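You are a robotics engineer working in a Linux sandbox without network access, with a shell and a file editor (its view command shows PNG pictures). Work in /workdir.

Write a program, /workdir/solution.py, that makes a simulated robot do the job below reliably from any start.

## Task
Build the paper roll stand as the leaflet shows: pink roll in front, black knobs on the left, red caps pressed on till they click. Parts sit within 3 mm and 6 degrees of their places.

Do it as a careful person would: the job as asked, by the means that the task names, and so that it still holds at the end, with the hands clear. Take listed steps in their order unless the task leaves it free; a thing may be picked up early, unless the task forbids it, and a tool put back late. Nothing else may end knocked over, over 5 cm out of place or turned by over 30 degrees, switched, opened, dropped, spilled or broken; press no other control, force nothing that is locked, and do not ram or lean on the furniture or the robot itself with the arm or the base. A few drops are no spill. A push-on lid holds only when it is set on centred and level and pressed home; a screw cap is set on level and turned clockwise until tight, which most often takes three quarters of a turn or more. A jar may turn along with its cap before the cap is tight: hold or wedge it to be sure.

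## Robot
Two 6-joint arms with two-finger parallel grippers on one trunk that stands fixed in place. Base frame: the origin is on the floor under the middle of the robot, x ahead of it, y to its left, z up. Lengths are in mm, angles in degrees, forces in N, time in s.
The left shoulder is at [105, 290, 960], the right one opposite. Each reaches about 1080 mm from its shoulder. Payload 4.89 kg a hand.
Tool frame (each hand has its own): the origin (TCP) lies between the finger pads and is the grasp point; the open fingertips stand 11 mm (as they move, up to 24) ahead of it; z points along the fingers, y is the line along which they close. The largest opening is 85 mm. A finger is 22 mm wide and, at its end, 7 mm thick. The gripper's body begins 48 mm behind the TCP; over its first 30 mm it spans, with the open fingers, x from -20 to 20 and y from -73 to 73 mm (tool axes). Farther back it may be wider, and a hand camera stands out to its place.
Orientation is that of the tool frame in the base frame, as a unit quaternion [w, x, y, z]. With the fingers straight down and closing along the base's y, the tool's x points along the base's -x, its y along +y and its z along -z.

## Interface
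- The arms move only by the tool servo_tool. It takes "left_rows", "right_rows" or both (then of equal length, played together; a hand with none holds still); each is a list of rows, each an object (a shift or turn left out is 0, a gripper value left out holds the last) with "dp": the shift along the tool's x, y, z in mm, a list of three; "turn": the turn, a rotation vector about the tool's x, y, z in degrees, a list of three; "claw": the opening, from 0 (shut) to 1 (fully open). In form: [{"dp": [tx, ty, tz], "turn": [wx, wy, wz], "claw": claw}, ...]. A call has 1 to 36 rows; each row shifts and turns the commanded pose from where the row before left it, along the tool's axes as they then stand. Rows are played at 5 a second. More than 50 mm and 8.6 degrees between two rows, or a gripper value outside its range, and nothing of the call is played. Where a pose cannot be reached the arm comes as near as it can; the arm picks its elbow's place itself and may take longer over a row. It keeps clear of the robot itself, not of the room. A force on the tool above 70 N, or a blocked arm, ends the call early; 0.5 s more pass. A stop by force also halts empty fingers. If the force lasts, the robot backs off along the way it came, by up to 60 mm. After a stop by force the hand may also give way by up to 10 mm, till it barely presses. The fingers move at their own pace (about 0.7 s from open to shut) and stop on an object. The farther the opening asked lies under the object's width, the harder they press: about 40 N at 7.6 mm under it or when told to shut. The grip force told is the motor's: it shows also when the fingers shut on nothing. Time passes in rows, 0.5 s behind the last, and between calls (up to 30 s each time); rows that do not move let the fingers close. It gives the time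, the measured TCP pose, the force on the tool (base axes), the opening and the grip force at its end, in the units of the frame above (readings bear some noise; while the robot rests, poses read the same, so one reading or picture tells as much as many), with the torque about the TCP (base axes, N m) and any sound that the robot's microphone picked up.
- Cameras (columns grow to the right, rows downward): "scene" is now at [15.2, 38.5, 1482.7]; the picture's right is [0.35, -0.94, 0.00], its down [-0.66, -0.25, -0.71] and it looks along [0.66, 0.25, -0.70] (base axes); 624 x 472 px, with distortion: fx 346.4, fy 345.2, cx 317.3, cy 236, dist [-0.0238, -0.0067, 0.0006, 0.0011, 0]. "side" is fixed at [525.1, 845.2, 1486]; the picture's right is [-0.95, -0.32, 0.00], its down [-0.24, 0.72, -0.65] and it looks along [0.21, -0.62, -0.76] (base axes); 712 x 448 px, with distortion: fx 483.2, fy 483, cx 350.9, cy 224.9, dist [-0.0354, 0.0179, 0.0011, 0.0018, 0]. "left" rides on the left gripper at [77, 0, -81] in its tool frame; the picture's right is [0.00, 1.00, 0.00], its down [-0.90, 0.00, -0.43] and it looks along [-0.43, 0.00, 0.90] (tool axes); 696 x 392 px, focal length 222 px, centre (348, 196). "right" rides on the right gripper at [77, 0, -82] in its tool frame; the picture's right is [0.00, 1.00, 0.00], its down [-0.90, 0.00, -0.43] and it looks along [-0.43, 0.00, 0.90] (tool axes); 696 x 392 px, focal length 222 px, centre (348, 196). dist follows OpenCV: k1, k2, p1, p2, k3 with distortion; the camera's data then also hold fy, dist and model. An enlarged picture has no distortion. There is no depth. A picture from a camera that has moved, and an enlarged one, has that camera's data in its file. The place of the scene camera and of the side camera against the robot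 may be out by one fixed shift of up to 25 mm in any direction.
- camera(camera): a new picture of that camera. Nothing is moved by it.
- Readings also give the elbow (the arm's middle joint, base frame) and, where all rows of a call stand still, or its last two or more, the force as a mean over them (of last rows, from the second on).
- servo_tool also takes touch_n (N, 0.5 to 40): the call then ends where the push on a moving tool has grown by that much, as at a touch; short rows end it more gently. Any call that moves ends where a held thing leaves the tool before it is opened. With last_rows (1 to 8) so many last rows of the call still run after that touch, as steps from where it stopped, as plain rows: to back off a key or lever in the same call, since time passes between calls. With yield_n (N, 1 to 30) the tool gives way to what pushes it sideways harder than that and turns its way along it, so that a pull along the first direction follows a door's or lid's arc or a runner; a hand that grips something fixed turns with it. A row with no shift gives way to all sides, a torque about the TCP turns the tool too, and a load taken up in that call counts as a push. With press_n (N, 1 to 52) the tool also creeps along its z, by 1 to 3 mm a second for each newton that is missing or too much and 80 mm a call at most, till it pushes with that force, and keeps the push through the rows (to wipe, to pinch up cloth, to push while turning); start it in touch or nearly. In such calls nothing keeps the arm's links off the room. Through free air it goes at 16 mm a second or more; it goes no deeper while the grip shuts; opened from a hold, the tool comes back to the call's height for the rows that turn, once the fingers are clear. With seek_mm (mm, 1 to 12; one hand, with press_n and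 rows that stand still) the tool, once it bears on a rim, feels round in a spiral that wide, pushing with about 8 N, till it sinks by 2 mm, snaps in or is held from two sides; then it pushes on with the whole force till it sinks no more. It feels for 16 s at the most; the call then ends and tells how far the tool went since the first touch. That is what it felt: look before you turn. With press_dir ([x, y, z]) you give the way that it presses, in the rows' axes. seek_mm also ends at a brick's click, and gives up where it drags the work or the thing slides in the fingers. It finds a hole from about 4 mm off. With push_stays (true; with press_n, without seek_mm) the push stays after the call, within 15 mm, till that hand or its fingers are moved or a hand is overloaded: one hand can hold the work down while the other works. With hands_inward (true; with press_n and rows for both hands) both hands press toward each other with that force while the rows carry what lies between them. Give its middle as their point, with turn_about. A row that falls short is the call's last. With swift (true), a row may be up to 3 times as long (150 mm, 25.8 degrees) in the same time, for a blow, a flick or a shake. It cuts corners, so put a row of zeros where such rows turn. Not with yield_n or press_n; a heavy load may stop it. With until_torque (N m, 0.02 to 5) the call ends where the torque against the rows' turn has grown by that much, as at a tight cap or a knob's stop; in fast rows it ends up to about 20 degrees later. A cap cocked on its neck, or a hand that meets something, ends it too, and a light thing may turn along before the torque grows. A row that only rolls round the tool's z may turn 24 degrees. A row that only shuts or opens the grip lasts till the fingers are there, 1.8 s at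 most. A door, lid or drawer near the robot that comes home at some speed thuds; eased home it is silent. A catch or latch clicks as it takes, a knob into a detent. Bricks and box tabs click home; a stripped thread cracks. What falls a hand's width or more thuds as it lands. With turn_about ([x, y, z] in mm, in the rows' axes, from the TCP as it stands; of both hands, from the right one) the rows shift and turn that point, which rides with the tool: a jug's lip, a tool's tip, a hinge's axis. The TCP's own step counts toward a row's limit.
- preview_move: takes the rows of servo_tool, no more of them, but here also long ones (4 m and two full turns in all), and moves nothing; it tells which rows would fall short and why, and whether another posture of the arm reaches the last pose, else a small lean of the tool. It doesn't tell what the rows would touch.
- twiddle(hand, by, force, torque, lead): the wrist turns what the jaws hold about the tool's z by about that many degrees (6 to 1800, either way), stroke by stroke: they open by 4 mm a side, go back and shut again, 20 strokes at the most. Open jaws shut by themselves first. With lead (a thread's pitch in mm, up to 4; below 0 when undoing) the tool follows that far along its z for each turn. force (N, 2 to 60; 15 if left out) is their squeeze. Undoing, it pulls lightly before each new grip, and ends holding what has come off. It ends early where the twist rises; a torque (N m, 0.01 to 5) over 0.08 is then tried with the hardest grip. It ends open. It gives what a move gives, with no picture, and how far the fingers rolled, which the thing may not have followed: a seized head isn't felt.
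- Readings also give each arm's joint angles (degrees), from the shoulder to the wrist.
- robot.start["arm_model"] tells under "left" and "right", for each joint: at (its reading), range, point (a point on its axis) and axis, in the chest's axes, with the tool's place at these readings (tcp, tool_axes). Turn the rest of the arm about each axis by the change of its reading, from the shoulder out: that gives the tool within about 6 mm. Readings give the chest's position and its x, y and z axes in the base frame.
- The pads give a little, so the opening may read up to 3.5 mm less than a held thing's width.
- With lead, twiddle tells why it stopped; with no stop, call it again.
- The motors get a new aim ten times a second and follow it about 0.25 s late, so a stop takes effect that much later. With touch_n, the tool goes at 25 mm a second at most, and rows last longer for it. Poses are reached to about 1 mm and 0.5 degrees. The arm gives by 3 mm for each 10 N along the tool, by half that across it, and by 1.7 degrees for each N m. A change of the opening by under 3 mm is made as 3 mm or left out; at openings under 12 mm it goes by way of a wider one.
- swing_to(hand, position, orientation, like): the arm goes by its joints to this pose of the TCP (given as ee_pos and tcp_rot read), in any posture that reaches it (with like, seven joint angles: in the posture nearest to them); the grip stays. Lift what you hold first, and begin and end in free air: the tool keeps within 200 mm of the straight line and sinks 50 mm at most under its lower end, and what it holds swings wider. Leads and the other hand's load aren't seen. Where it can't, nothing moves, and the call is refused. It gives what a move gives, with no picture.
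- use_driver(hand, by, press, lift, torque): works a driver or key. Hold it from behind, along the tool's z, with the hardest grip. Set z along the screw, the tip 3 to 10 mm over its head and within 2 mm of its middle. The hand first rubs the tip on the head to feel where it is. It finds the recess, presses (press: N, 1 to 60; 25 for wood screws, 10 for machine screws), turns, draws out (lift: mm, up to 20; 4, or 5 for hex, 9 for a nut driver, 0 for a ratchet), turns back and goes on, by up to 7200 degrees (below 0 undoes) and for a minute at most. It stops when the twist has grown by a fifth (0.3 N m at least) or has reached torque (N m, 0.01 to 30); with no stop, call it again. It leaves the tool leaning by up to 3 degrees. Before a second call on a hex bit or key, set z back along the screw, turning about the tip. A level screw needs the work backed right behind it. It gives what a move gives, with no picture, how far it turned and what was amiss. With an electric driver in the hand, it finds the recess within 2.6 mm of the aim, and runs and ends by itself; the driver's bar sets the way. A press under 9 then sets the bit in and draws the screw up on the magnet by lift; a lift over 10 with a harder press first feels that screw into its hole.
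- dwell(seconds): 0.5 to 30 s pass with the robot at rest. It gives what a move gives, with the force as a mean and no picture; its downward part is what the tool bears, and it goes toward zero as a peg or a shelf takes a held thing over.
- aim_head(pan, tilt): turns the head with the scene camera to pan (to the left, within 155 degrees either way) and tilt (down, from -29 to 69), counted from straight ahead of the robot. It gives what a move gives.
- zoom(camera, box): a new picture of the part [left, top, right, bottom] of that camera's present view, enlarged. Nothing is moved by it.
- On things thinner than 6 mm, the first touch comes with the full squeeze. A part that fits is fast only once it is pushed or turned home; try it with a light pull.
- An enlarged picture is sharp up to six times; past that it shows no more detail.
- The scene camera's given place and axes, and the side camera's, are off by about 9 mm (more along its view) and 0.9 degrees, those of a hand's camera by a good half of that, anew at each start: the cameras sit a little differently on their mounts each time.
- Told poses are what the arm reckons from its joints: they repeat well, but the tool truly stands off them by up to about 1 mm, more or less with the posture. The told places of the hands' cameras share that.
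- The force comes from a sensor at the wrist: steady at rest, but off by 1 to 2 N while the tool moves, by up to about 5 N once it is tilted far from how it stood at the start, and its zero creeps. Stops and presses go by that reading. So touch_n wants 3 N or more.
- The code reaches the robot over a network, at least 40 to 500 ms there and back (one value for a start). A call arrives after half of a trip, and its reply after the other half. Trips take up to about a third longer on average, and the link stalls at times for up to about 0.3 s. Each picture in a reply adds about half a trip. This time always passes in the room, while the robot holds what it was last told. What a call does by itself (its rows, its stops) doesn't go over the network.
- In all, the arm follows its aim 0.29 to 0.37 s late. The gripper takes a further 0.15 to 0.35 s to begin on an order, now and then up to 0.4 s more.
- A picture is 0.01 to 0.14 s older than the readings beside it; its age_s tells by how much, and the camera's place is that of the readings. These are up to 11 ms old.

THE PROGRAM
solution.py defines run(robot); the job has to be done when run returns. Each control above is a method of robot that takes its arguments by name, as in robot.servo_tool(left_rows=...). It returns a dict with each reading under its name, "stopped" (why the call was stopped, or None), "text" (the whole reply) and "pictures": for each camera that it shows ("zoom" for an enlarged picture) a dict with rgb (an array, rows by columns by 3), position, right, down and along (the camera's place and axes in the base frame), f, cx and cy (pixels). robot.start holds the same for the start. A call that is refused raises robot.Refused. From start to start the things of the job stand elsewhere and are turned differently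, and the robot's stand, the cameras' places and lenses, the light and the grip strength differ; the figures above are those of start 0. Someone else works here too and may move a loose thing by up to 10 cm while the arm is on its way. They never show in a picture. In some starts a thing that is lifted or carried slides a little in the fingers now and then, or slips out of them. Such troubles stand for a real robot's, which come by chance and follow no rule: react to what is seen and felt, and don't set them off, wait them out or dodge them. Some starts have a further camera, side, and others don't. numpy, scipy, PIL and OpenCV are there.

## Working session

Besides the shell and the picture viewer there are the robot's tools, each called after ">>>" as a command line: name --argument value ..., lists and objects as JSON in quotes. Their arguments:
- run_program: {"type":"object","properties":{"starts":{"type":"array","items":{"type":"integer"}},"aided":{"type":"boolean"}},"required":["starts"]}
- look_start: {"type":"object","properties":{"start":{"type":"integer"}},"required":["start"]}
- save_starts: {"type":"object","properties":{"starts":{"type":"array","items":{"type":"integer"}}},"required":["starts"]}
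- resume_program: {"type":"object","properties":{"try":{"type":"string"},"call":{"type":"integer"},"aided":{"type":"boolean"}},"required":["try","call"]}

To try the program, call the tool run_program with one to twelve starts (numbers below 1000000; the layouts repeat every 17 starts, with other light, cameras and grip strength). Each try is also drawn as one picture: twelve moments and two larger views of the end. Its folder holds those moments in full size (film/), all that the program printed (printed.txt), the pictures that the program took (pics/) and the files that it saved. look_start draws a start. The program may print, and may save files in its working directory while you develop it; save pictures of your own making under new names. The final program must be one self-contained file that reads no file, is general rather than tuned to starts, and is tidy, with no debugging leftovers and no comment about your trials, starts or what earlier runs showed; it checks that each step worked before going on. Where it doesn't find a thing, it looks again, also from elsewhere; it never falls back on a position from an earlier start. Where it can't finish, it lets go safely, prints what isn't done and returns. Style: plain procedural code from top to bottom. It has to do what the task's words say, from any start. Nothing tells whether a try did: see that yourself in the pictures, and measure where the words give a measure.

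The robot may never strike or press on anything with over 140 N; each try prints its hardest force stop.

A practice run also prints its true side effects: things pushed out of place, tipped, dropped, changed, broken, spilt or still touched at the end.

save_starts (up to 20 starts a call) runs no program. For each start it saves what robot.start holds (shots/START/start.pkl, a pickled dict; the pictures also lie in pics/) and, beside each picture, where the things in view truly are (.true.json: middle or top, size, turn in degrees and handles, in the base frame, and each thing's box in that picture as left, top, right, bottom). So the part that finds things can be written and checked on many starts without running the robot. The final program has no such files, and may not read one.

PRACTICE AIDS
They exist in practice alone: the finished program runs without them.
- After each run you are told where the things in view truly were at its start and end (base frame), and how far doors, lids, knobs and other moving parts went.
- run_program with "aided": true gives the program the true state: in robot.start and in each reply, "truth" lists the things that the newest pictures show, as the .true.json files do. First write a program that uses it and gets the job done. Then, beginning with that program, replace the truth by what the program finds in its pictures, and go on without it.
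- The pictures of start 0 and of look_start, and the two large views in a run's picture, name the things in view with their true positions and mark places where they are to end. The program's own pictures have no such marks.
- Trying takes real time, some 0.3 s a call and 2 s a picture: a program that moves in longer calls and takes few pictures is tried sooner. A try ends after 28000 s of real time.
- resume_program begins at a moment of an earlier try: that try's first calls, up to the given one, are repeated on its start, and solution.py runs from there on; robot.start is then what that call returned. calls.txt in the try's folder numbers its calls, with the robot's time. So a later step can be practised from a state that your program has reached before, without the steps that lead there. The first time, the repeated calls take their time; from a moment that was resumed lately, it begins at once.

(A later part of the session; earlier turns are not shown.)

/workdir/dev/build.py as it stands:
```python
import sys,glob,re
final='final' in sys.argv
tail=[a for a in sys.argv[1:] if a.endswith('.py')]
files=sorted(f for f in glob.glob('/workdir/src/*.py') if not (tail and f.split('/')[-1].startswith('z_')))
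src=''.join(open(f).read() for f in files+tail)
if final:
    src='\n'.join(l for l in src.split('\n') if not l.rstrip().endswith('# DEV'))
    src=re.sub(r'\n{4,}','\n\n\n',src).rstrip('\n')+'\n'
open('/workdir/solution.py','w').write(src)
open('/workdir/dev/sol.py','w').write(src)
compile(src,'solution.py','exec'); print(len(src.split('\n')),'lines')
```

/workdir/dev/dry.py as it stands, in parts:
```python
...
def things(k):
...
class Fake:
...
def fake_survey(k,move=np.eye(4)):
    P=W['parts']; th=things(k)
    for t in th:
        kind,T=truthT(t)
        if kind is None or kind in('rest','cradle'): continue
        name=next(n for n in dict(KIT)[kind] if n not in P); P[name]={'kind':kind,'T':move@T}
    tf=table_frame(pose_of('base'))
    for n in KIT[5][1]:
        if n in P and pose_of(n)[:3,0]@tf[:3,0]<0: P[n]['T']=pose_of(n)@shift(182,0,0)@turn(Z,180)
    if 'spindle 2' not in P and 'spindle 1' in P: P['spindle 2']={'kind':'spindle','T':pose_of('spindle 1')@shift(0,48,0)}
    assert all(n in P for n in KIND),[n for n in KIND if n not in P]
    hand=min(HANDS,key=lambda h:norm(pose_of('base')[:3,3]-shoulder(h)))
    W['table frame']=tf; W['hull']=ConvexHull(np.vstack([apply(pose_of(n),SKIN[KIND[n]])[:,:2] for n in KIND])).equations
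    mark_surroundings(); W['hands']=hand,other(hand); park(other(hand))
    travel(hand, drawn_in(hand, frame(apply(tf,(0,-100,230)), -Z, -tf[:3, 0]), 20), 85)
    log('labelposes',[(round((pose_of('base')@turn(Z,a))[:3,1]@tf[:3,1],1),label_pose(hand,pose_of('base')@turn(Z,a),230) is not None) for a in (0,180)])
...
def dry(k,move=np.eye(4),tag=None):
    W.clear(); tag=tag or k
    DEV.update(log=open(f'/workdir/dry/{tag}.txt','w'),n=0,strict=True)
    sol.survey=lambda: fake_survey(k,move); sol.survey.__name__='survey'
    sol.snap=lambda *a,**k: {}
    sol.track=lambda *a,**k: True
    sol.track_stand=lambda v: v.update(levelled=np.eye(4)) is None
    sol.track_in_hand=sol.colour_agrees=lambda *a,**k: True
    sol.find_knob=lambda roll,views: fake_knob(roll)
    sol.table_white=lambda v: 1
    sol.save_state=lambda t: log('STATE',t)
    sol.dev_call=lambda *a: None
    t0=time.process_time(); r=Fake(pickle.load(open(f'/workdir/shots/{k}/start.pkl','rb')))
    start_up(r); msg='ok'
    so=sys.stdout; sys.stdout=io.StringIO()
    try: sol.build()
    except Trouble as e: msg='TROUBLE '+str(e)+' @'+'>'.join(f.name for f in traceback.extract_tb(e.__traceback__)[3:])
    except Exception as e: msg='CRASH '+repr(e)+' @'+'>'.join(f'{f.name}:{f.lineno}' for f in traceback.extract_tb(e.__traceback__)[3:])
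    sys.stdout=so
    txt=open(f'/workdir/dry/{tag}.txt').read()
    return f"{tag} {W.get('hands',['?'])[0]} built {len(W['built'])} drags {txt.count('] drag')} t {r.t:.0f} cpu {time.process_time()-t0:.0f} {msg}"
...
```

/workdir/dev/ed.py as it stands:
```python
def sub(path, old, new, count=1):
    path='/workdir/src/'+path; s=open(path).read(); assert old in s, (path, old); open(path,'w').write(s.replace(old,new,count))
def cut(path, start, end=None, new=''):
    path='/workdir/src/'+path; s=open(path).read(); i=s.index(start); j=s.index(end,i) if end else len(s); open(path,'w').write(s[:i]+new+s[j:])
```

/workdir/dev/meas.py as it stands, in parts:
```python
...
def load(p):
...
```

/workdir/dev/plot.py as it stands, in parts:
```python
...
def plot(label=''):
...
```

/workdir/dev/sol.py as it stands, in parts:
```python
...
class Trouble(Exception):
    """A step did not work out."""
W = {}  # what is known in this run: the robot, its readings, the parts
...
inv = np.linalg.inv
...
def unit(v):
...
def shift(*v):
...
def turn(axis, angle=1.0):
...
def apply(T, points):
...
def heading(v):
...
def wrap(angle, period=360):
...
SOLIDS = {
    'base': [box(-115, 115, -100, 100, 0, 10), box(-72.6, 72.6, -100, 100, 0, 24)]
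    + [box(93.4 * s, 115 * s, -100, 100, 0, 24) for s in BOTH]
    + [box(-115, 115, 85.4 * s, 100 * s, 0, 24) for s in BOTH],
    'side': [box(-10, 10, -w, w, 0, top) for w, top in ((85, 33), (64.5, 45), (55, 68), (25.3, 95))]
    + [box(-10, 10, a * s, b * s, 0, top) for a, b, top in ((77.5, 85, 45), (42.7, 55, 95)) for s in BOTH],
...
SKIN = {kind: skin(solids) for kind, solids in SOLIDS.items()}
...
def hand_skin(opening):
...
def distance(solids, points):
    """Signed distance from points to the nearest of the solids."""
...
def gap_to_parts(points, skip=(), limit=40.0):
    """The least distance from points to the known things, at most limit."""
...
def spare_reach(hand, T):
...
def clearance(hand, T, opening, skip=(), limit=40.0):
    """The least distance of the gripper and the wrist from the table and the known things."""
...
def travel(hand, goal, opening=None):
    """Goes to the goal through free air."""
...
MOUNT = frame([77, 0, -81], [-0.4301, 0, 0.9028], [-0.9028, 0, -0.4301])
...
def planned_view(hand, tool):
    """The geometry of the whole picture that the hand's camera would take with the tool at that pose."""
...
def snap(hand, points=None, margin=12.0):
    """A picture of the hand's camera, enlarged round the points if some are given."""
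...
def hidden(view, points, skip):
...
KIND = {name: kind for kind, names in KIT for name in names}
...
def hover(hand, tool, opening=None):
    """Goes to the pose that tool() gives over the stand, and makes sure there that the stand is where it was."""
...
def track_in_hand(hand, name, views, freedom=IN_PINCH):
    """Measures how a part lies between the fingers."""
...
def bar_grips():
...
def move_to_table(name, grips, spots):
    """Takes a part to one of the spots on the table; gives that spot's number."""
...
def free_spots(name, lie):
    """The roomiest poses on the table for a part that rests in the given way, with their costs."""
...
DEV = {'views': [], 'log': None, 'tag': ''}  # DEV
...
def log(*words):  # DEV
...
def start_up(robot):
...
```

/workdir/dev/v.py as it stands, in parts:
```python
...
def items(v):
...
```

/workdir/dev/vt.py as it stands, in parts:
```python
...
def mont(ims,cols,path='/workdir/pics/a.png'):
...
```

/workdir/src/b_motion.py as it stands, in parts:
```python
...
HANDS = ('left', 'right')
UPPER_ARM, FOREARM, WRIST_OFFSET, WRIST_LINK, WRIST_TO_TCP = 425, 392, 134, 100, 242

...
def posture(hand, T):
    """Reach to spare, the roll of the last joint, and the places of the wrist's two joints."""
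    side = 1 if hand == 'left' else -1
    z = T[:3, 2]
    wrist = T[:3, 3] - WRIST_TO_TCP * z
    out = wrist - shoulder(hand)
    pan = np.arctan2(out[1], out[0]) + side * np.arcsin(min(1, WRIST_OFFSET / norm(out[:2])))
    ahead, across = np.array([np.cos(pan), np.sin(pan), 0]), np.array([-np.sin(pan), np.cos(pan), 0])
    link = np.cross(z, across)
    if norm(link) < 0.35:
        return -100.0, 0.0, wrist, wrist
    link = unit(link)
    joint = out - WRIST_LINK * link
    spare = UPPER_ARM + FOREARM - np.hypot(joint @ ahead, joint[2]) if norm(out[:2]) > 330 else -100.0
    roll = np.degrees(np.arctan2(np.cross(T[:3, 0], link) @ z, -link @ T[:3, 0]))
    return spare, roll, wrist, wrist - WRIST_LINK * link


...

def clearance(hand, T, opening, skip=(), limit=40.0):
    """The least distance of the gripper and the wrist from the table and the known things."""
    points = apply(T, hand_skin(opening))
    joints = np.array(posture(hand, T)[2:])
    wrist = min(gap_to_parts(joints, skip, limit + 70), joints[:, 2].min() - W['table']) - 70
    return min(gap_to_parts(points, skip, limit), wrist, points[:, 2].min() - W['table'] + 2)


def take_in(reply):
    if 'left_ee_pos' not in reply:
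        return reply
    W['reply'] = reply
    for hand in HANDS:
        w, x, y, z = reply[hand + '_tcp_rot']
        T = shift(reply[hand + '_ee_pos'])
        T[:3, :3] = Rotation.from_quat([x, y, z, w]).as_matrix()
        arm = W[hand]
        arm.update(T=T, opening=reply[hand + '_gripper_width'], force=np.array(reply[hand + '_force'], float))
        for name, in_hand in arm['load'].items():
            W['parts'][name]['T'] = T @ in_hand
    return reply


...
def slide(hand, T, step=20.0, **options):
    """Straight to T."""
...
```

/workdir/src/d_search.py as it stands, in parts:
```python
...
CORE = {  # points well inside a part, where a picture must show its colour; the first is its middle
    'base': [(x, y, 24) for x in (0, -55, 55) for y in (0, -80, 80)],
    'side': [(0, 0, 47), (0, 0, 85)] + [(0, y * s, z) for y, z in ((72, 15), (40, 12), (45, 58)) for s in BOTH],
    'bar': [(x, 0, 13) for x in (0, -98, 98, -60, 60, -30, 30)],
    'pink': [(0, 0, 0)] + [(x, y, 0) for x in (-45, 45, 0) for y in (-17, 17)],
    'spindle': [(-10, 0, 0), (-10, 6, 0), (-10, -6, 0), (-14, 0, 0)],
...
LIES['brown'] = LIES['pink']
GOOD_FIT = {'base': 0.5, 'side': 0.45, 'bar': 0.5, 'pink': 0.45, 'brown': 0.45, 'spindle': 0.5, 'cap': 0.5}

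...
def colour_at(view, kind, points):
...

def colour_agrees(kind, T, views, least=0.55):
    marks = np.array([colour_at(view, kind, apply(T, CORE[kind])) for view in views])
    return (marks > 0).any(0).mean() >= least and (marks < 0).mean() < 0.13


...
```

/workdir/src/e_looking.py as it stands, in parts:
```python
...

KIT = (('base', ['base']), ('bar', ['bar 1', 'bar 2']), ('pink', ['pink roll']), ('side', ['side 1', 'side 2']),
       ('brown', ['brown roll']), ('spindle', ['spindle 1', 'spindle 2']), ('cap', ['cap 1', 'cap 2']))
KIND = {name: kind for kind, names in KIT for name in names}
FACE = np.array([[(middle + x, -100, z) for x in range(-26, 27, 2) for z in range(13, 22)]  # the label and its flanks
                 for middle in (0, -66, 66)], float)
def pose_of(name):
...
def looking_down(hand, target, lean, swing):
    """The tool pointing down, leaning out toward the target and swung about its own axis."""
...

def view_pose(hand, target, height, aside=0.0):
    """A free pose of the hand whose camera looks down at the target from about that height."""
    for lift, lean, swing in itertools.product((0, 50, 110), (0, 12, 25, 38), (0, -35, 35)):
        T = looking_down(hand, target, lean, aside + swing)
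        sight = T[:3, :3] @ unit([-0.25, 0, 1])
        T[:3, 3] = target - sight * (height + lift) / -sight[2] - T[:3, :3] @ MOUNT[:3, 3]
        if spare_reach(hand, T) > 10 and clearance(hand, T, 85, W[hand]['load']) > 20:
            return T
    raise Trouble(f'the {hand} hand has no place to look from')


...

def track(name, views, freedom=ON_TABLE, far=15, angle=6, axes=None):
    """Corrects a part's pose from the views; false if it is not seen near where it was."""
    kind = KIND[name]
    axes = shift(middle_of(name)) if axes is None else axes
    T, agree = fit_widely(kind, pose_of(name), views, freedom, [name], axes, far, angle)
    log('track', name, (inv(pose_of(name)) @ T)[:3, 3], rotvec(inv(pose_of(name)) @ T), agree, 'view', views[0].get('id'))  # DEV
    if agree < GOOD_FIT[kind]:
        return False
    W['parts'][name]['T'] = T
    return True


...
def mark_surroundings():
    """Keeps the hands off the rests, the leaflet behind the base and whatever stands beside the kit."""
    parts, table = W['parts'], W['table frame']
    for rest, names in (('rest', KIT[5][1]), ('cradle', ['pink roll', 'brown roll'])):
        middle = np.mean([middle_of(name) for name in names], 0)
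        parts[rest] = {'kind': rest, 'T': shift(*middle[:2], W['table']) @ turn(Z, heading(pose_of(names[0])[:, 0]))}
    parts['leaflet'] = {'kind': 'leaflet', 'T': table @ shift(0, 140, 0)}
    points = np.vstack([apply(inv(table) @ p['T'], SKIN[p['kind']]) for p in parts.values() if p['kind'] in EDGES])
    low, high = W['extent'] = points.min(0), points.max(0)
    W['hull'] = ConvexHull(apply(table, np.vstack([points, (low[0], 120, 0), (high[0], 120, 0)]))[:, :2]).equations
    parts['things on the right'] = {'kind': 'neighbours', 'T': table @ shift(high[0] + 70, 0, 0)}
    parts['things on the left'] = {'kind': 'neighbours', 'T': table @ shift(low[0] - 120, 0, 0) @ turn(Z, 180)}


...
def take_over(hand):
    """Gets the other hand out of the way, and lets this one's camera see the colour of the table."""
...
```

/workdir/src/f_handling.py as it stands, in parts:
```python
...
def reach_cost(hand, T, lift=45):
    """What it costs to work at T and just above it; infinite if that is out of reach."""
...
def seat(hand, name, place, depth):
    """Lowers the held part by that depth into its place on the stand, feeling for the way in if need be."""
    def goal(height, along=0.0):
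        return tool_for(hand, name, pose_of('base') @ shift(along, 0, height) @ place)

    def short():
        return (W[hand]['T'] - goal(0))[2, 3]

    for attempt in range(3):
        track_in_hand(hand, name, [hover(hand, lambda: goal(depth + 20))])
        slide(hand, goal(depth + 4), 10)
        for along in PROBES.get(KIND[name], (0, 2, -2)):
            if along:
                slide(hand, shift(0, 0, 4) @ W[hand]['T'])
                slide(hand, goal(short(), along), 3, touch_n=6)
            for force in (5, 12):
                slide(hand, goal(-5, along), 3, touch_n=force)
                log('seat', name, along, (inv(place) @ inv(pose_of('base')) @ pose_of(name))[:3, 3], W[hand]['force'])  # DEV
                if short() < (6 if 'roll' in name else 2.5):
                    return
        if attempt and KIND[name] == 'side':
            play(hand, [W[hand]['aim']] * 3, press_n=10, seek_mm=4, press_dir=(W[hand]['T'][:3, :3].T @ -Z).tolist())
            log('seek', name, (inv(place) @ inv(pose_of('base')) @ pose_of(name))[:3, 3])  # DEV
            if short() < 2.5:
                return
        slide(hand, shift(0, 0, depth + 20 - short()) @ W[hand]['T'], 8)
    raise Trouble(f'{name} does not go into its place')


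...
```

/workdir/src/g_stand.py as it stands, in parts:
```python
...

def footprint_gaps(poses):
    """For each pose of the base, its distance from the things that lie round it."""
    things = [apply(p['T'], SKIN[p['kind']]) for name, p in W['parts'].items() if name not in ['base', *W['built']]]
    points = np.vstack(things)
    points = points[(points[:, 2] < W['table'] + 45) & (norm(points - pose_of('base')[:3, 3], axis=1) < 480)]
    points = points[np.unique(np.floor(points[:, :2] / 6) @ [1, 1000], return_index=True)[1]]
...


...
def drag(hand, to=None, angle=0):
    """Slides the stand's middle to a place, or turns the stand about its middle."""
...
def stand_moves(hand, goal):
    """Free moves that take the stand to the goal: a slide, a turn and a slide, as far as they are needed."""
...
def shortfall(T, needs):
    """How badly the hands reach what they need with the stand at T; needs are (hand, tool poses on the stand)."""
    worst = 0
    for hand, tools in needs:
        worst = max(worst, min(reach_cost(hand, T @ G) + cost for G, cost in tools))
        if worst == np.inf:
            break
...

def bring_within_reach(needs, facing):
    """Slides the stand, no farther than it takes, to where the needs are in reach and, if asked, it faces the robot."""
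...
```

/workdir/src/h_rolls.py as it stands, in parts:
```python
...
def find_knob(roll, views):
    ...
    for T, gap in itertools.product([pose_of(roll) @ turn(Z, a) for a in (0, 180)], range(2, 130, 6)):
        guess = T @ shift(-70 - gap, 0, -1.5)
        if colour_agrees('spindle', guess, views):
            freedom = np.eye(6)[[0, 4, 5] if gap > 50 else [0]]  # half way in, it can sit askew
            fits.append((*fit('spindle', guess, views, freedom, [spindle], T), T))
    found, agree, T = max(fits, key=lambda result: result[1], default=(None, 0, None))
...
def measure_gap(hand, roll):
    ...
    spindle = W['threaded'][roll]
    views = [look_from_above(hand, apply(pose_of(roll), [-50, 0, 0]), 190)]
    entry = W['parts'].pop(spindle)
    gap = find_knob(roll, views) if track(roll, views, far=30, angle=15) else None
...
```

```bash
cd /workdir; cat > /tmp/e1.py <<'EOF'
import sys; sys.path.insert(0,'/workdir/dev')
from ed import *
cut('e_looking.py','def view_pose','def track(name','''def view_pose(hand, target, height, aside, points):
    """A free pose of the hand whose camera looks down at the target from about that height and sees the points."""
    best, least = None, np.inf
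    for lift, lean, swing in itertools.product((0, 50, 110), (0, 12, 25, 38), (0, -35, 35, -70, 70, -100, 100)):
        T = looking_down(hand, target, lean, aside + swing)
        sight = T[:3, :3] @ unit([-0.25, 0, 1])
        T[:3, 3] = target - sight * (height + lift) / -sight[2] - T[:3, :3] @ MOUNT[:3, 3]
        unseen = 0 if points is None else hidden(planned_view(hand, T), points, None).mean()
        if unseen < least and spare_reach(hand, T) > 10 and clearance(hand, T, 85, W[hand]['load']) > 20:
            best, least = T, unseen
    if best is None:
        raise Trouble(f'the {hand} hand has no place to look from')
    return best


def look_from_above(hand, target, height, aside=0.0, points=None):
    travel(hand, view_pose(hand, np.asarray(target, float), height, aside, points), 85)
    return snap(hand, points)


''')
sub('d_search.py','''def colour_agrees(kind, T, views, least=0.55):
    marks = np.array([colour_at(view, kind, apply(T, CORE[kind])) for view in views])
    return (marks > 0).any(0).mean() >= least and (marks < 0).mean() < 0.13
''','''def colour_agrees(kind, T, views, least=0.5):
    """Whether the views show a part's colour at T and no bare table; the gloss on a knob looks like table."""
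    marks = np.array([colour_at(view, kind, apply(T, CORE[kind])) for view in views])
    return (marks > 0).any(0).mean() >= least and (marks < 0).mean() <= (0.5 if kind == 'spindle' else 0.13)
''')
sub('d_search.py',"'side': 0.45, 'bar': 0.5,","'side': 0.45, 'bar': 0.35,")
sub('h_rolls.py','''        guess = T @ shift(-70 - gap, 0, -1.5)
        if colour_agrees('spindle', guess, views):
            freedom = np.eye(6)[[0, 4, 5] if gap > 50 else [0]]  # half way in, it can sit askew
''','''        guess = T @ shift(-70 - gap, 0, -3.5 if gap > 70 else -1.5)
        if colour_agrees('spindle', guess, views):
            freedom = np.eye(6)[[0, 5] if gap > 50 else [0]]  # half way in, it can sit askew
''')
sub('h_rolls.py','''    views = [look_from_above(hand, apply(pose_of(roll), [-50, 0, 0]), 190)]
''','''    ends = apply(pose_of(roll), list(itertools.product((-200, -120, -40, 30, 100), (-40, 40), [0])))
    views = [look_from_above(hand, apply(pose_of(roll), [-50, 0, 0]), 190, points=ends)]
''')
EOF
python /tmp/e1.py; python dev/build.py; grep -n "knob\|measure" runs/019_start{41,45,46,50,55,43}/log.txt | cut -c1-150 | head -50; sed -n 95,112p runs/019_start46/log.txt | cut -c1-220
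```

```text
1999 lines
runs/019_start41/log.txt:55:[88|43]     left {} [745.7 -26.  867.3] F [ 0.6 -0.3 -0.2] w 11.2 stopped in row 6 (left hand): the held thing left the to
runs/019_start41/log.txt:65:[110|57]     left {} [743.4 -26.1 867. ] F [-0.2 -0.1 -0.2] w 11.2 stopped in row 7 (left hand): the held thing left the t
runs/019_start41/log.txt:150:[318|160] knob 0 0 view 39
runs/019_start41/log.txt:154:[332|169] knob 3 0.73 [-155.98    0.65   -9.5 ] view 42
runs/019_start41/log.txt:156:[338|172] knob 0 0 view 43
runs/019_start41/log.txt:160:[352|181] knob 3 0.7 [-155.92    1.04   -9.74] view 46
runs/019_start41/log.txt:162:[358|184] knob 0 0 view 47
runs/019_start41/log.txt:166:[373|193] knob 3 0.72 [-158.41    1.4   -12.85] view 50
runs/019_start41/log.txt:168:[378|196] knob 0 0 view 51
runs/019_start41/log.txt:172:[393|205] knob 3 0.72 [-155.01    0.66   -8.9 ] view 54
runs/019_start41/log.txt:174:[399|208] knob 0 0 view 55
runs/019_start41/log.txt:178:[414|217] knob 3 0.72 [-157.64    1.5   -13.08] view 58
runs/019_start41/log.txt:180:[419|220] knob 0 0 view 59
runs/019_start45/log.txt:113:[244|117]     right {} [ 761.8 -515.9  791.2] F [0.2 0.2 0. ] w 62.7 stopped in row 3 (right hand): the held thing left t
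runs/019_start45/log.txt:151:[362|178] knob 0 0 view 41
runs/019_start45/log.txt:155:[376|187] knob 2 0.87 [-158.34    1.08   -7.21] view 44
runs/019_start45/log.txt:157:[382|190] knob 0 0 view 45
runs/019_start45/log.txt:161:[396|199] knob 3 0.91 [-158.26    0.84   -6.95] view 48
runs/019_start45/log.txt:163:[402|202] knob 0 0 view 49
runs/019_start45/log.txt:167:[417|211] knob 2 0.93 [-158.63    1.01   -6.82] view 52
runs/019_start45/log.txt:169:[422|214] knob 0 0 view 53
runs/019_start45/log.txt:173:[437|223] knob 2 0.89 [-158.16    0.61   -6.49] view 56
runs/019_start45/log.txt:175:[443|226] knob 0 0 view 57
runs/019_start45/log.txt:179:[458|235] knob 2 0.91 [-158.23    0.72   -6.48] view 60
runs/019_start45/log.txt:181:[463|238] knob 0 0 view 61
runs/019_start46/log.txt:140:[337|166] knob 0 0 view 38
runs/019_start46/log.txt:144:[354|175] knob 2 0.87 [-157.38    1.16   -5.35] view 41
runs/019_start46/log.txt:146:[359|178] knob 0 0 view 42
runs/019_start46/log.txt:150:[375|187] knob 3 0.92 [-157.59    0.54   -6.17] view 45
runs/019_start46/log.txt:152:[381|190] knob 0 0 view 46
runs/019_start46/log.txt:156:[397|199] knob 3 0.83 [-156.61   -0.03   -5.01] view 49
runs/019_start46/log.txt:158:[403|202] knob 0 0 view 50
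runs/019_start46/log.txt:162:[419|211] knob 2 0.87 [-157.7     1.16   -5.94] view 53
runs/019_start46/log.txt:164:[424|214] knob 0 0 view 54
runs/019_start46/log.txt:168:[441|223] knob 2 0.87 [-157.41    1.53   -5.77] view 57
runs/019_start46/log.txt:170:[446|226] knob 0 0 view 58
runs/019_start50/log.txt:166:[462|221] knob 3 0.87 [-150.62    0.95   -4.43] view 79
runs/019_start50/log.txt:169:[480|229] knob 3 0.62 [-100.33    0.     -1.5 ] view 80
runs/019_start50/log.txt:218:[633|301] knob 0 0 view 96
runs/019_start50/log.txt:222:[649|310] knob 0 0 view 99
runs/019_start55/log.txt:122:[281|125] knob 4 0.61 [-158.6     0.73   -8.05] view 32
runs/019_start55/log.txt:125:[300|133] knob 3 0.57 [-100.96    0.     -1.5 ] view 33
runs/019_start55/log.txt:174:[443|203] knob 3 0.55 [-153.69    1.14   -7.36] view 49
runs/019_start55/log.txt:177:[461|211] knob 4 0.64 [-101.31    0.     -1.5 ] view 50
runs/019_start43/log.txt:139:[305|150] knob 3 0.78 [-153.82    1.08   -6.75] view 37
runs/019_start43/log.txt:142:[322|158] knob 3 0.58 [-100.19   -0.     -1.5 ] view 38
runs/019_start43/log.txt:197:[463|226] knob 3 0.85 [-159.5     0.8    -7.13] view 54
runs/019_start43/log.txt:200:[481|234] knob 3 0.59 [-102.29    0.     -1.5 ] view 55
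[195|97] track bar 2 [-0.16 -0.01  0.26] [-0.   -0.01 -0.04] 0.9 view 23
[195|97] misfits {'bar 2': 0.3}
[195|97] SAVED frame
[200|98] drag [863.12 202.66] -3.38 -> [800.08 161.16 738.68] 0 grip [ 0.   71.   58.34] [ 0.  0. -1.]
[202|100] stand [0.1  0.11 0.42] [-0.08  0.02  0.11] 0.73 view 25
[207|102]     left {'touch_n': 6} [867.6 273.5 797.3] F [-0.1 -0.4 -0.2] w 24.4 
[209|103] closed 12.0 F [-0.1 -0.3 -0.3] 32.3
[211|104]    dragging [10.   7.7  1.9] [0.05, -0.16, 0.57] 12.0 5.37 1.35
[219|109] stand [ 1.83  0.43 -0.19] [0.07 0.11 0.65] 0.79 view 26
[219|109] drag [807.86 164.96] -1.42 -> [800.08 161.16 738.68] -75.0 grip [ -0.   -71.    50.69] [ 0.  0. -1.]
[222|111] stand [ 0.17  0.35 -0.1 ] [ 0.21  0.11 -0.11] 0.76 view 27
[226|113]     left {'touch_n': 6} [806.3  93.9 789.4] F [-0.5  0.2  0. ] w 60.4 
[231|114]    dragging [ 0.  -0.1  0.1] [0.0, 0.0, -0.01] 62.8 0.76 0.93
[234|115]    dragging [-0.4 -1.6  0.4] [-0.15, -0.1, 1.39] 61.6 0.78 2.39
[238|116]    dragging [ 1.3  0.6 -0.1] [-0.04, -0.03, 0.16] 60.4 0.92 0.28
[244|121] stand [ 2.32 -0.11  0.54] [-0.03  0.03  0.4 ] 0.77 view 28
[244|121] SAVED moved
[244|121] grip spindle 1 30 3.39 [55.2   0.   15.31] z [ 0.   -0.39 -0.92] room 4.82 4.82
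```

```bash
cd /workdir; cat > /tmp/e2.py <<'EOF'
import sys; sys.path.insert(0,'/workdir/dev')
from ed import *
sub('b_motion.py','''and the places of the wrist's two joints."""''','''and the places of the wrist's three housings."""''')
sub('b_motion.py','''        return -100.0, 0.0, wrist, wrist
''','''        return -100.0, 0.0, [wrist]
''')
sub('b_motion.py','''    return spare, roll, wrist, wrist - WRIST_LINK * link
''','''    return spare, roll, [wrist, wrist - WRIST_LINK * link, wrist - WRIST_LINK * link + side * WRIST_OFFSET * across]
''')
cut('b_motion.py','def clearance','def take_in','''def wrist_clearance(hand, T, skip, limit):
    housings = np.array(posture(hand, T)[2])
    return min(gap_to_parts(housings, skip, limit + HOUSING), housings[:, 2].min() - W['table']) - HOUSING


def clearance(hand, T, opening, skip=(), limit=40.0):
    """The least distance of the gripper and the wrist from the table and the known things."""
    points = apply(T, hand_skin(opening))
    return min(gap_to_parts(points, skip, limit), wrist_clearance(hand, T, skip, limit), points[:, 2].min() - W['table'] + 2)


''')
sub('b_motion.py','WRIST_LINK, WRIST_TO_TCP = 425, 392, 134, 100, 242','WRIST_LINK, WRIST_TO_TCP, HOUSING = 425, 392, 134, 100, 242, 68')
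sub('g_stand.py','''        worst = max(worst, min(reach_cost(hand, T @ G) + cost for G, cost in tools))
''','''        options = sorted(((reach_cost(hand, T @ G) + cost, T @ G) for G, cost in tools), key=lambda option: option[0])
        worst = max(worst, next((cost for cost, tool in options
                                 if cost == np.inf or wrist_clearance(hand, tool, KIND, 8) > 2), np.inf))
''')
sub('f_handling.py','''    for attempt in range(3):
        track_in_hand(hand, name, [hover(''','''    for attempt in range(5):
        track_in_hand(hand, name, [hover(''')
sub('f_handling.py','''            for force in (5, 12):
                slide(hand, goal(-5, along), 3, touch_n=force)
                log('seat', name, along, (inv(place) @ inv(pose_of('base')) @ pose_of(name))[:3, 3], W[hand]['force'])  # DEV
                if short() < (6 if 'roll' in name else 2.5):
                    return
''','''            slide(hand, goal(-5, along), 3, touch_n=5)
            log('seat', name, along, (inv(place) @ inv(pose_of('base')) @ pose_of(name))[:3, 3], W[hand]['force'])  # DEV
            if short() < (6 if 'roll' in name else 2.5):
                return
''')
EOF
python /tmp/e2.py; python dev/build.py; cat dev/plot.py; python - <<'EOF'
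import pickle,numpy as np
s=pickle.load(open('/workdir/shots/0/start.pkl','rb'))
np.set_printoptions(suppress=True,precision=2)
for h in ('left','right'):
    m=s['arm_model'][h]; print(h); print(np.array(m['point'])); print(np.array(m['axis'])); print(m['tcp'])
EOF
```

```text
2003 lines
import sys; sys.path.insert(0,'/workdir/dev')
import dry, sol
from sol import *
def plot(label=''):
    im=np.full((560,700,3),255,np.uint8); s=0.42
    c=W['table frame'][:2,3]*0.7
    def px(p): return np.c_[350-(p[:,1]-c[1])*s,300-(p[:,0]-c[0])*s].round().astype(np.int32)
    col={'base':(90,60,30),'side':(220,170,90),'bar':(30,60,200),'pink':(240,60,130),'brown':(170,110,40),'spindle':(90,90,90),'cap':(230,0,0)}
    for n,p in W['parts'].items():
        for sd in SOLIDS[p['kind']]:
            q=cv2.convexHull(px(apply(p['T'],skin([sd],20))))
            if p['kind'] in col: cv2.fillConvexPoly(im,q,col[p['kind']])
            else: cv2.polylines(im,[q],True,(170,170,170))
    cv2.polylines(im,[px(apply(pose_of('base'),[(-30,-103,0),(30,-103,0)]))],False,(0,200,0),3)
    for h in HANDS:
        u=tuple(px(shoulder(h)[None])[0].tolist()); cv2.circle(im,u,8,(0,0,0),-1); cv2.circle(im,u,int(920*s),(0,150,0)); cv2.circle(im,u,int(360*s),(150,0,0))
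    cv2.putText(im,str(label),(5,18),0,.5,(0,0,0)); return im
if __name__=='__main__':
    from vt import mont
    ims=[]
    for k in sys.argv[1:]:
        r=dry.dry(int(k)); print(r); ims.append(plot(r[:70]))
    mont(ims,2)
left
[[ 60.  420.    0. ]
 [105.4 289.7   0. ]
 [105.4 289.7   0. ]
 [ 10.4 395.3 421.4]
 [375.2 522.3 354.7]
 [416.9 402.4 354.7]
 [511.4 435.3 254.7]]
[[ 0.    0.   -1.  ]
 [-0.33  0.94  0.  ]
 [ 0.    0.    0.  ]
 [-0.33  0.94  0.  ]
 [ 0.33 -0.94  0.  ]
 [ 0.94  0.33  0.  ]
 [-0.   -0.    1.  ]]
[511.4, 435.3, 112.7]
right
[[  60.  -420.     0. ]
 [   8.2 -292.1    0. ]
 [   8.2 -292.1    0. ]
 [ 153.6 -374.5  412.1]
 [ 510.4 -230.   338.1]
 [ 462.7 -112.3  338.1]
 [ 555.4  -74.7  238.1]]
[[ 0.    0.    1.  ]
 [-0.38  0.93  0.  ]
 [ 0.    0.    0.  ]
 [-0.38  0.93  0.  ]
 [ 0.38 -0.93  0.  ]
 [-0.93 -0.38  0.  ]
 [-0.    0.   -1.  ]]
[555.3, -74.5, 96.1]
```

```bash
cd /workdir; time OMP_NUM_THREADS=1 python dev/dry.py
```

```text
0 left built 10 drags 0 t 510 cpu 17 ok
1 left built 10 drags 0 t 507 cpu 15 ok
2 left built 10 drags 3 t 610 cpu 26 ok
3 left built 10 drags 0 t 505 cpu 18 ok
4 left built 10 drags 0 t 505 cpu 18 ok
5 left built 10 drags 0 t 489 cpu 16 ok
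6 left built 10 drags 0 t 498 cpu 18 ok
7 left built 10 drags 1 t 531 cpu 18 ok
8 left built 10 drags 0 t 505 cpu 16 ok
9 right built 10 drags 1 t 525 cpu 25 ok
10 left built 10 drags 1 t 535 cpu 17 ok
11 right built 10 drags 3 t 598 cpu 23 ok
12 left built 10 drags 2 t 593 cpu 21 ok
13 left built 10 drags 0 t 509 cpu 15 ok
14 left built 10 drags 0 t 507 cpu 16 ok
15 left built 10 drags 0 t 498 cpu 14 ok
16 right built 10 drags 1 t 529 cpu 23 ok
real	2m44.955s
user	5m15.643s
sys	0m0.169s
```

```bash
cd /workdir; cat > /tmp/p.py <<'EOF'
import sys; sys.path.insert(0,'/workdir/dev')
import dry, sol, pickle
from sol import *
from plot import plot
from vt import mont
ims=[]
for k in map(int,sys.argv[1:]):
    W.clear(); DEV.update(log=open('/dev/null','w')); sol.dev_call=lambda *a: None
    start_up(dry.Fake(pickle.load(open(f'/workdir/shots/{k}/start.pkl','rb')))); dry.fake_survey(k); ims.append(cv2.resize(plot(k)[40:420,60:640],None,fx=.62,fy=.62,interpolation=cv2.INTER_AREA)); cv2.putText(ims[-1],str(k),(5,18),0,.6,(0,0,0))
mont(ims,4)
EOF
python /tmp/p.py $(seq 0 16); grep -v "stand \[\|track\|{" dry/2.txt | cut -c1-170 | head -30
```

```text
[7|0] labelposes [(np.float64(0.0), True), (np.float64(-0.0), True)]
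[10|0] drag [911. 188.] 0.0 -> [881. 203. 740.] 0 grip [-104.2     0.     36.58] [ 0.  0. -1.]
[18|0] closed 21.5 F [0. 0. 0.] 0
[20|0]    dragging [0. 0. 0.] [0, 0, 0] 21.5 0.0 0.0
[26|0] grip side 1 48 6.91 [ 0.    0.   88.15] z [ 0.  0. -1.] room -0.2 8
[26|0] grip side 1 48 6.91 [ 0.    0.   88.15] z [ 0.  0. -1.] room -0.2 8
[27|0] grip side 1 48 6.91 [ 0.    0.   88.15] z [ 0.  0. -1.] room -0.2 8
[36|0] closed 20.0 F [0. 0. 0.] 0
[38|0] lifted side 1 F [0. 0. 0.] [0, 0, 0]
[46|0] seat side 1 0 [-0. -0. -5.] [0. 0. 0.]
[57|0] grip side 2 12 8.08 [ 0.   -7.14 85.83] z [ 0.59  0.   -0.81] room 8 8
[57|0] grip side 2 12 8.08 [ 0.   -7.14 85.83] z [ 0.59  0.   -0.81] room 8 8
[58|0] grip side 2 12 8.08 [ 0.   -7.14 85.83] z [ 0.59  0.   -0.81] room 8 8
[66|0] closed 20.0 F [0. 0. 0.] 0
[68|0] lifted side 2 F [0. 0. 0.] [0, 0, 0]
[79|0] seat side 2 0 [ 0.  0. -5.] [0. 0. 0.]
[90|0] grip bar 2 66 none
[90|0] grip bar 2 0 none
[90|0] grip bar 1 66 0.39 [ 0.    0.   28.84] z [ 0.  0. -1.] room 6.59 8
[90|0] grip bar 1 66 0.39 [ 0.    0.   28.84] z [ 0.  0. -1.] room 6.59 8
[92|0] grip bar 1 66 0.39 [ 0.    0.   28.84] z [ 0.  0. -1.] room 6.59 8
[102|0] closed 12.0 F [0. 0. 0.] 0
[104|0] lifted bar 1 F [0. 0. 0.] [0, 0, 0]
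[115|0] seat bar 1 0 [-0. -0. -5.] [0. 0. 0.]
[130|0] grip bar 2 56 none
[130|0] grip bar 2 18 none
[130|0] grip bar 2 734 13.94 [78.19  0.   30.09] z [ 0.03  0.26 -0.97] room 1.89 5.82
[131|0] grip bar 2 734 13.94 [78.19  0.   30.09] z [ 0.03  0.26 -0.97] room 1.89 5.82
[139|0] closed 12.0 F [0. 0. 0.] 0
[141|0] lifted bar 2 F [0. 0. 0.] [0, 0, 0]
```

View /workdir/pics/a.png

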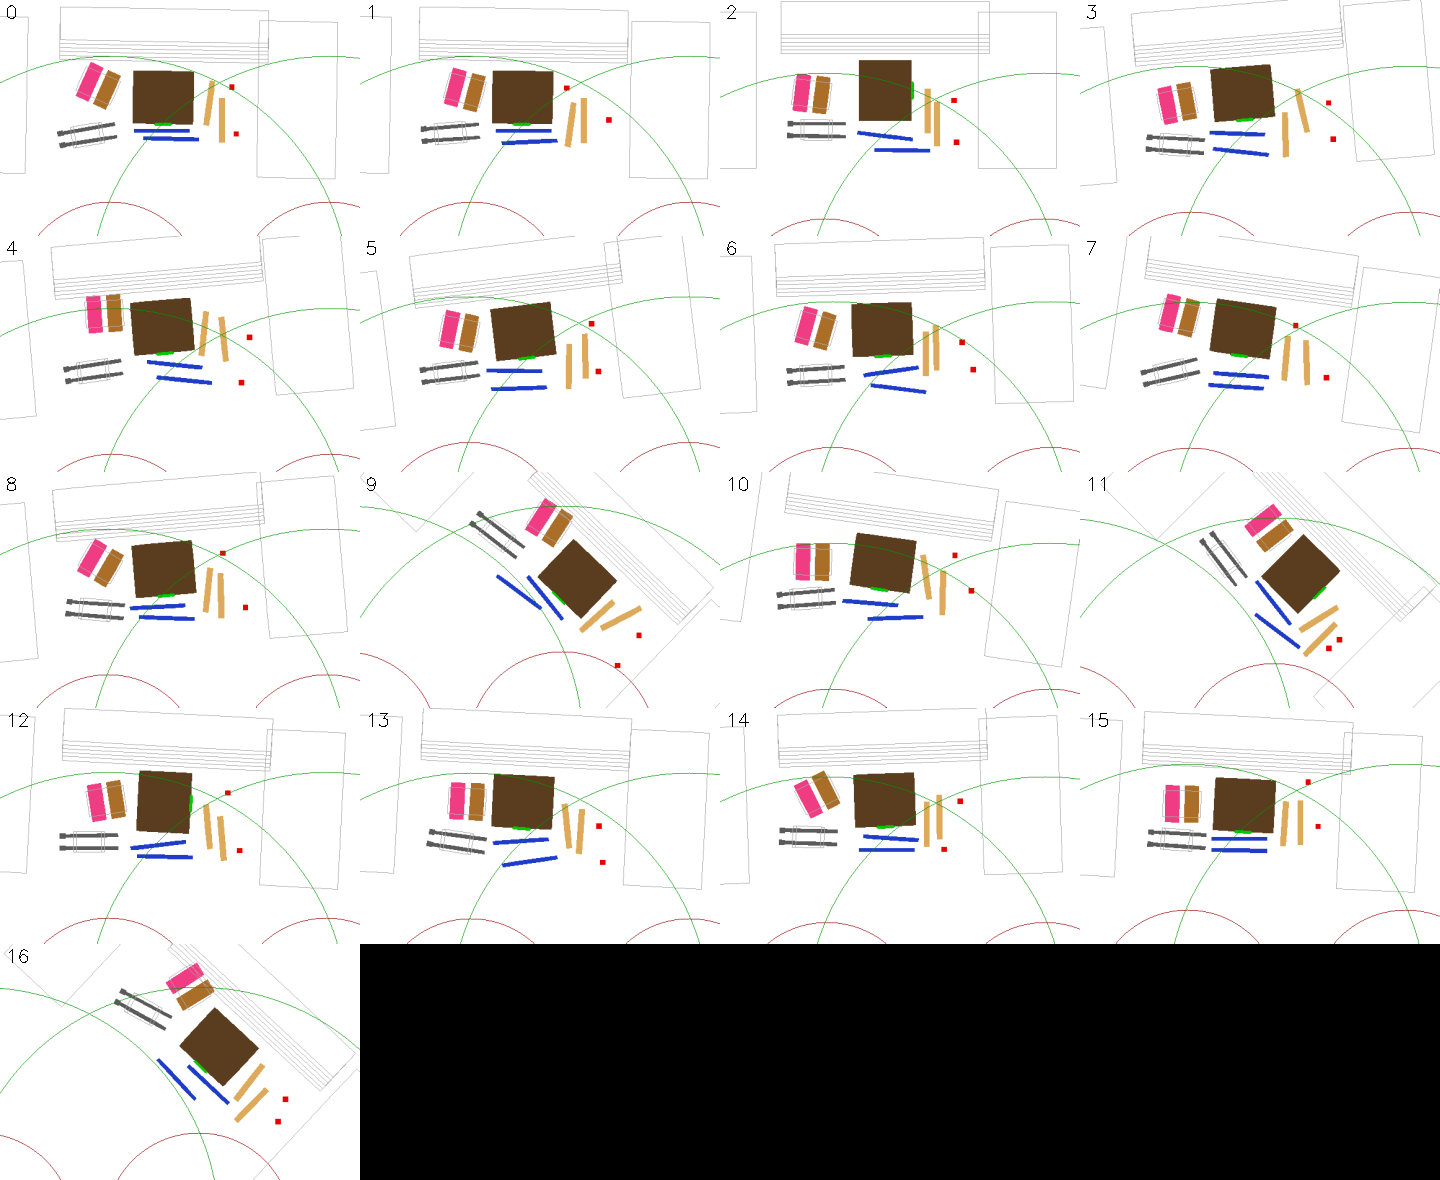

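```bash
cd /workdir; cat > /tmp/e3.py <<'EOF'
import sys; sys.path.insert(0,'/workdir/dev')
from ed import *
sub('g_stand.py','''def footprint_gaps(poses):
    """For each pose of the base, its distance from the things that lie round it."""
    things = [apply(p['T'], SKIN[p['kind']]) for name, p in W['parts'].items() if name not in ['base', *W['built']]]
''','''def footprint_gaps(poses, skip=()):
    """For each pose of the base, its distance from the things that lie round it."""
    things = [apply(p['T'], SKIN[p['kind']]) for name, p in W['parts'].items() if name not in ['base', *W['built'], *skip]]
''')
cut('g_stand.py','def bring_within_reach',None,'''def stand_places(needs, yaws, skip):
    """The best poses for the stand with their costs, as if the skipped things were gone; yaws come with a cost."""
    table = W['table frame']
    here = (inv(table) @ pose_of('base'))[:3, 3]
    efforts = sorted((np.hypot(x - here[0], y - here[1]) / 40 + cost, x, y, yaw) for yaw, cost in yaws
                     for x in range(-180, 181, 15) for y in range(30, int(W['extent'][0][1]) + 85, -15))
    goals = [table @ shift(x, y, 0) @ turn(Z, yaw) for _, x, y, yaw in efforts]
    ranked = []
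    for (effort, *_), T, gap in zip(efforts, goals, footprint_gaps(goals, skip)):
        if gap > 10 and (len(ranked) < 30 or effort < ranked[29][0]):
            ranked.append((effort + shortfall(T, needs) + max(0, 45 - gap) / 10, T))
            ranked.sort(key=lambda item: item[0])
    return ranked[:30] or [(np.inf, None)]


def make_way(names, goal):
    """Moves those of the named bars aside that lie where the stand is to go."""
    for name in names:
        if distance(SOLIDS['base'], apply(inv(goal) @ pose_of(name), SKIN['bar'])).min() < 25:
            W['parts']['way'] = {'kind': 'base', 'T': goal}
            spots = free_spots(name, np.eye(4))
            del W['parts']['way']
            move_to_table(name, bar_grips(), spots)


def bring_within_reach(needs, facing):
    """Slides the stand, no farther than it takes, to where the needs are in reach and, if asked, it faces the robot."""
    hand, bars = W['hands'][0], [name for name in NAMES['bar'] if name not in W['built']]
    for _ in range(4):
        yaw = heading((inv(W['table frame']) @ pose_of('base'))[:, 0])
        now = np.inf if facing and abs(yaw) > 35 else shortfall(pose_of('base'), needs)
        if now < 6:
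            return
        yaws = [0, -15, 15, -30, 30] + [yaw] * int(abs(yaw) < 30) if facing else [yaw]
        yaws = [(a, abs(wrap(a - yaw)) / 15 + facing * abs(a) / 30) for a in yaws]
        places = stand_places(needs, yaws, ())
        cost, goal = stand_places(needs, yaws, bars)[0] if bars else places[0]
        log('stand cost', now, places[0][0], cost)  # DEV
        if cost + 5 < min(now, places[0][0]):
            make_way(bars, goal)
            places = stand_places(needs, yaws, ())
        moves = next(filter(None, (stand_moves(hand, T) for cost, T in places if cost < now - 2)), None)
        if moves is None:
            return
        take_over(hand)
        for to, angle in moves:
            drag(hand, to, angle)


''')
sub('e_looking.py','''KIT = (('base', ['base']), ('bar', ['bar 1', 'bar 2']), ('pink', ['pink roll']), ('side', ['side 1', 'side 2']),
       ('brown', ['brown roll']), ('spindle', ['spindle 1', 'spindle 2']), ('cap', ['cap 1', 'cap 2']))
KIND = {name: kind for kind, names in KIT for name in names}
''','''NAMES = {'base': ['base'], 'bar': ['bar 1', 'bar 2'], 'pink': ['pink roll'], 'side': ['side 1', 'side 2'],
         'brown': ['brown roll'], 'spindle': ['spindle 1', 'spindle 2'], 'cap': ['cap 1', 'cap 2']}
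KIND = {name: kind for kind, names in NAMES.items() for name in names}
''')
import re,glob
for f in glob.glob('/workdir/src/*.py'):
    s=open(f).read()
    for k,n in ((1,'bar'),(3,'side'),(5,'spindle'),(6,'cap')): s=s.replace(f'KIT[{k}][1]',f"NAMES['{n}']")
    s=s.replace('in KIT:','in NAMES.items():')
    open(f,'w').write(s)
s=open('/workdir/dev/dry.py').read().replace('dict(KIT)','NAMES').replace('KIT[5][1]',"NAMES['spindle']"); open('/workdir/dev/dry.py','w').write(s)
EOF
python /tmp/e3.py; grep -n KIT src/*.py dev/*.py | grep -v "dev/sol\|dev/t_"; python dev/build.py; OMP_NUM_THREADS=1 python dev/dry.py 2 7 10 12 9 11 16; grep "stand cost\|] drag" dry/{2,7,10,12,9,11,16}.txt | cut -c1-120
```

```text
2023 lines
2 left built 0 drags 0 t 7 cpu 4 TROUBLE bar 1 cannot be taken to a free spot @bring_within_reach>make_way>move_to_table
7 left built 10 drags 1 t 531 cpu 21 ok
10 left built 10 drags 1 t 535 cpu 20 ok
12 left built 10 drags 2 t 593 cpu 21 ok
9 right built 10 drags 1 t 525 cpu 26 ok
11 right built 10 drags 3 t 598 cpu 23 ok
16 right built 10 drags 1 t 529 cpu 23 ok
dry/2.txt:[7|0] stand cost inf 12.05 2.75
dry/7.txt:[7|0] stand cost 6.12 2.43 1.48
dry/7.txt:[10|0] drag [876. 218.] -98.0 -> [846.29 222.18 740.  ] 0 grip [104.2    0.    36.58] [ 0.  0. -1.]
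dry/10.txt:[7|0] stand cost inf 7.14 3.72
dry/10.txt:[10|0] drag [903. 218.] -98.0 -> [875.38 237.03 740.  ] 0 grip [-104.2     0.     36.58] [ 0.  0. -1.]
dry/12.txt:[154|0] stand cost inf 7.82 7.82
dry/12.txt:[155|0] drag [863. 204.] -3.0 -> [800.73 162.2  740.  ] 0 grip [ 0.   71.   58.34] [ 0.  0. -1.]
dry/12.txt:[172|0] drag [800.73 162.2 ] -3.0 -> [800.73 162.2  740.  ] -75.0 grip [  0.   -71.    50.69] [ 0.  0. -1.]
dry/9.txt:[127|0] stand cost inf 4.78 4.78
dry/9.txt:[128|0] drag [ 699. -476.] -134.0 -> [ 623.84 -424.27  740.  ] 0 grip [  0.   -71.    58.34] [ 0.  0. -1.]
dry/11.txt:[155|0] stand cost inf 9.37 9.37
dry/11.txt:[156|0] drag [ 763. -521.] -45.0 -> [ 687.54 -487.97  740.  ] 0 grip [ -0.   -71.    58.34] [ 0.  0. -1.]
dry/11.txt:[173|0] drag [ 687.54 -487.97] -45.0 -> [ 687.54 -487.97  740.  ] -60.0 grip [ 0.   71.   50.69] [ 0.  0. -1.
dry/11.txt:[196|0] drag [ 687.54 -487.97] -108.0 -> [ 667.54 -467.97  740.  ] 0 grip [-0.   71.   58.34] [ 0.  0. -1.]
dry/16.txt:[123|0] stand cost inf 5.98 5.98
dry/16.txt:[124|0] drag [ 748. -498.] -133.0 -> [ 660.24 -416.16  740.  ] 0 grip [ -0.   -71.    58.34] [ 0.  0. -1.]
```

```bash
cd /workdir; tail -5 dry/2.txt | cut -c1-200; python - <<'EOF'
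import json,glob
for k in (0,2,9,10):
    f=sorted(glob.glob(f'/workdir/shots/{k}/pics/*.true.json'))
    d=json.load(open(f[0])); print(k,list(d.keys()),sorted({t['name'] for g in f for t in json.load(open(g))['things']}))
EOF
python - <<'EOF'
import cv2,numpy as np,glob
ims=[cv2.imread(f'/workdir/shots/{k}/pics/000_scene.png') for k in (2,4,9,10)]
ims=[cv2.resize(i,(624,472)) for i in ims]
cv2.imwrite('/workdir/pics/a.png',np.vstack([np.hstack(ims[:2]),np.hstack(ims[2:])]))
EOF
```

```text
[7|0] labelposes [(np.float64(0.0), True), (np.float64(-0.0), True)]
[7|0] stand cost inf 12.05 2.75
[7|0] grip bar 1 0 none
[7|0] grip bar 1 0 none
[7|0] TROUBLE bar 1 cannot be taken to a free spot
0 ['time_s', 'things'] ['blue sleeve', 'brown bag paper roll', 'notched bar', 'pink bag paper roll', 'pink sleeve', 'plain tube', 'roll stand base', 'slotted side', 'spindle', 'spindle cap', 'spindle rest']
2 ['time_s', 'things'] ['blue sleeve', 'brown bag paper roll', 'notched bar', 'pink bag paper roll', 'pink sleeve', 'plain tube', 'roll stand base', 'slotted side', 'spindle', 'spindle cap', 'spindle rest']
9 ['time_s', 'things'] ['blue sleeve', 'brown bag paper roll', 'green sleeve', 'notched bar', 'pink bag paper roll', 'pink sleeve', 'plain tube', 'roll stand base', 'slotted side', 'spindle', 'spindle cap']
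10 ['time_s', 'things'] ['blue sleeve', 'brown bag paper roll', 'notched bar', 'pink bag paper roll', 'roll stand base', 'slotted side', 'spindle', 'spindle cap', 'spindle rest']
```

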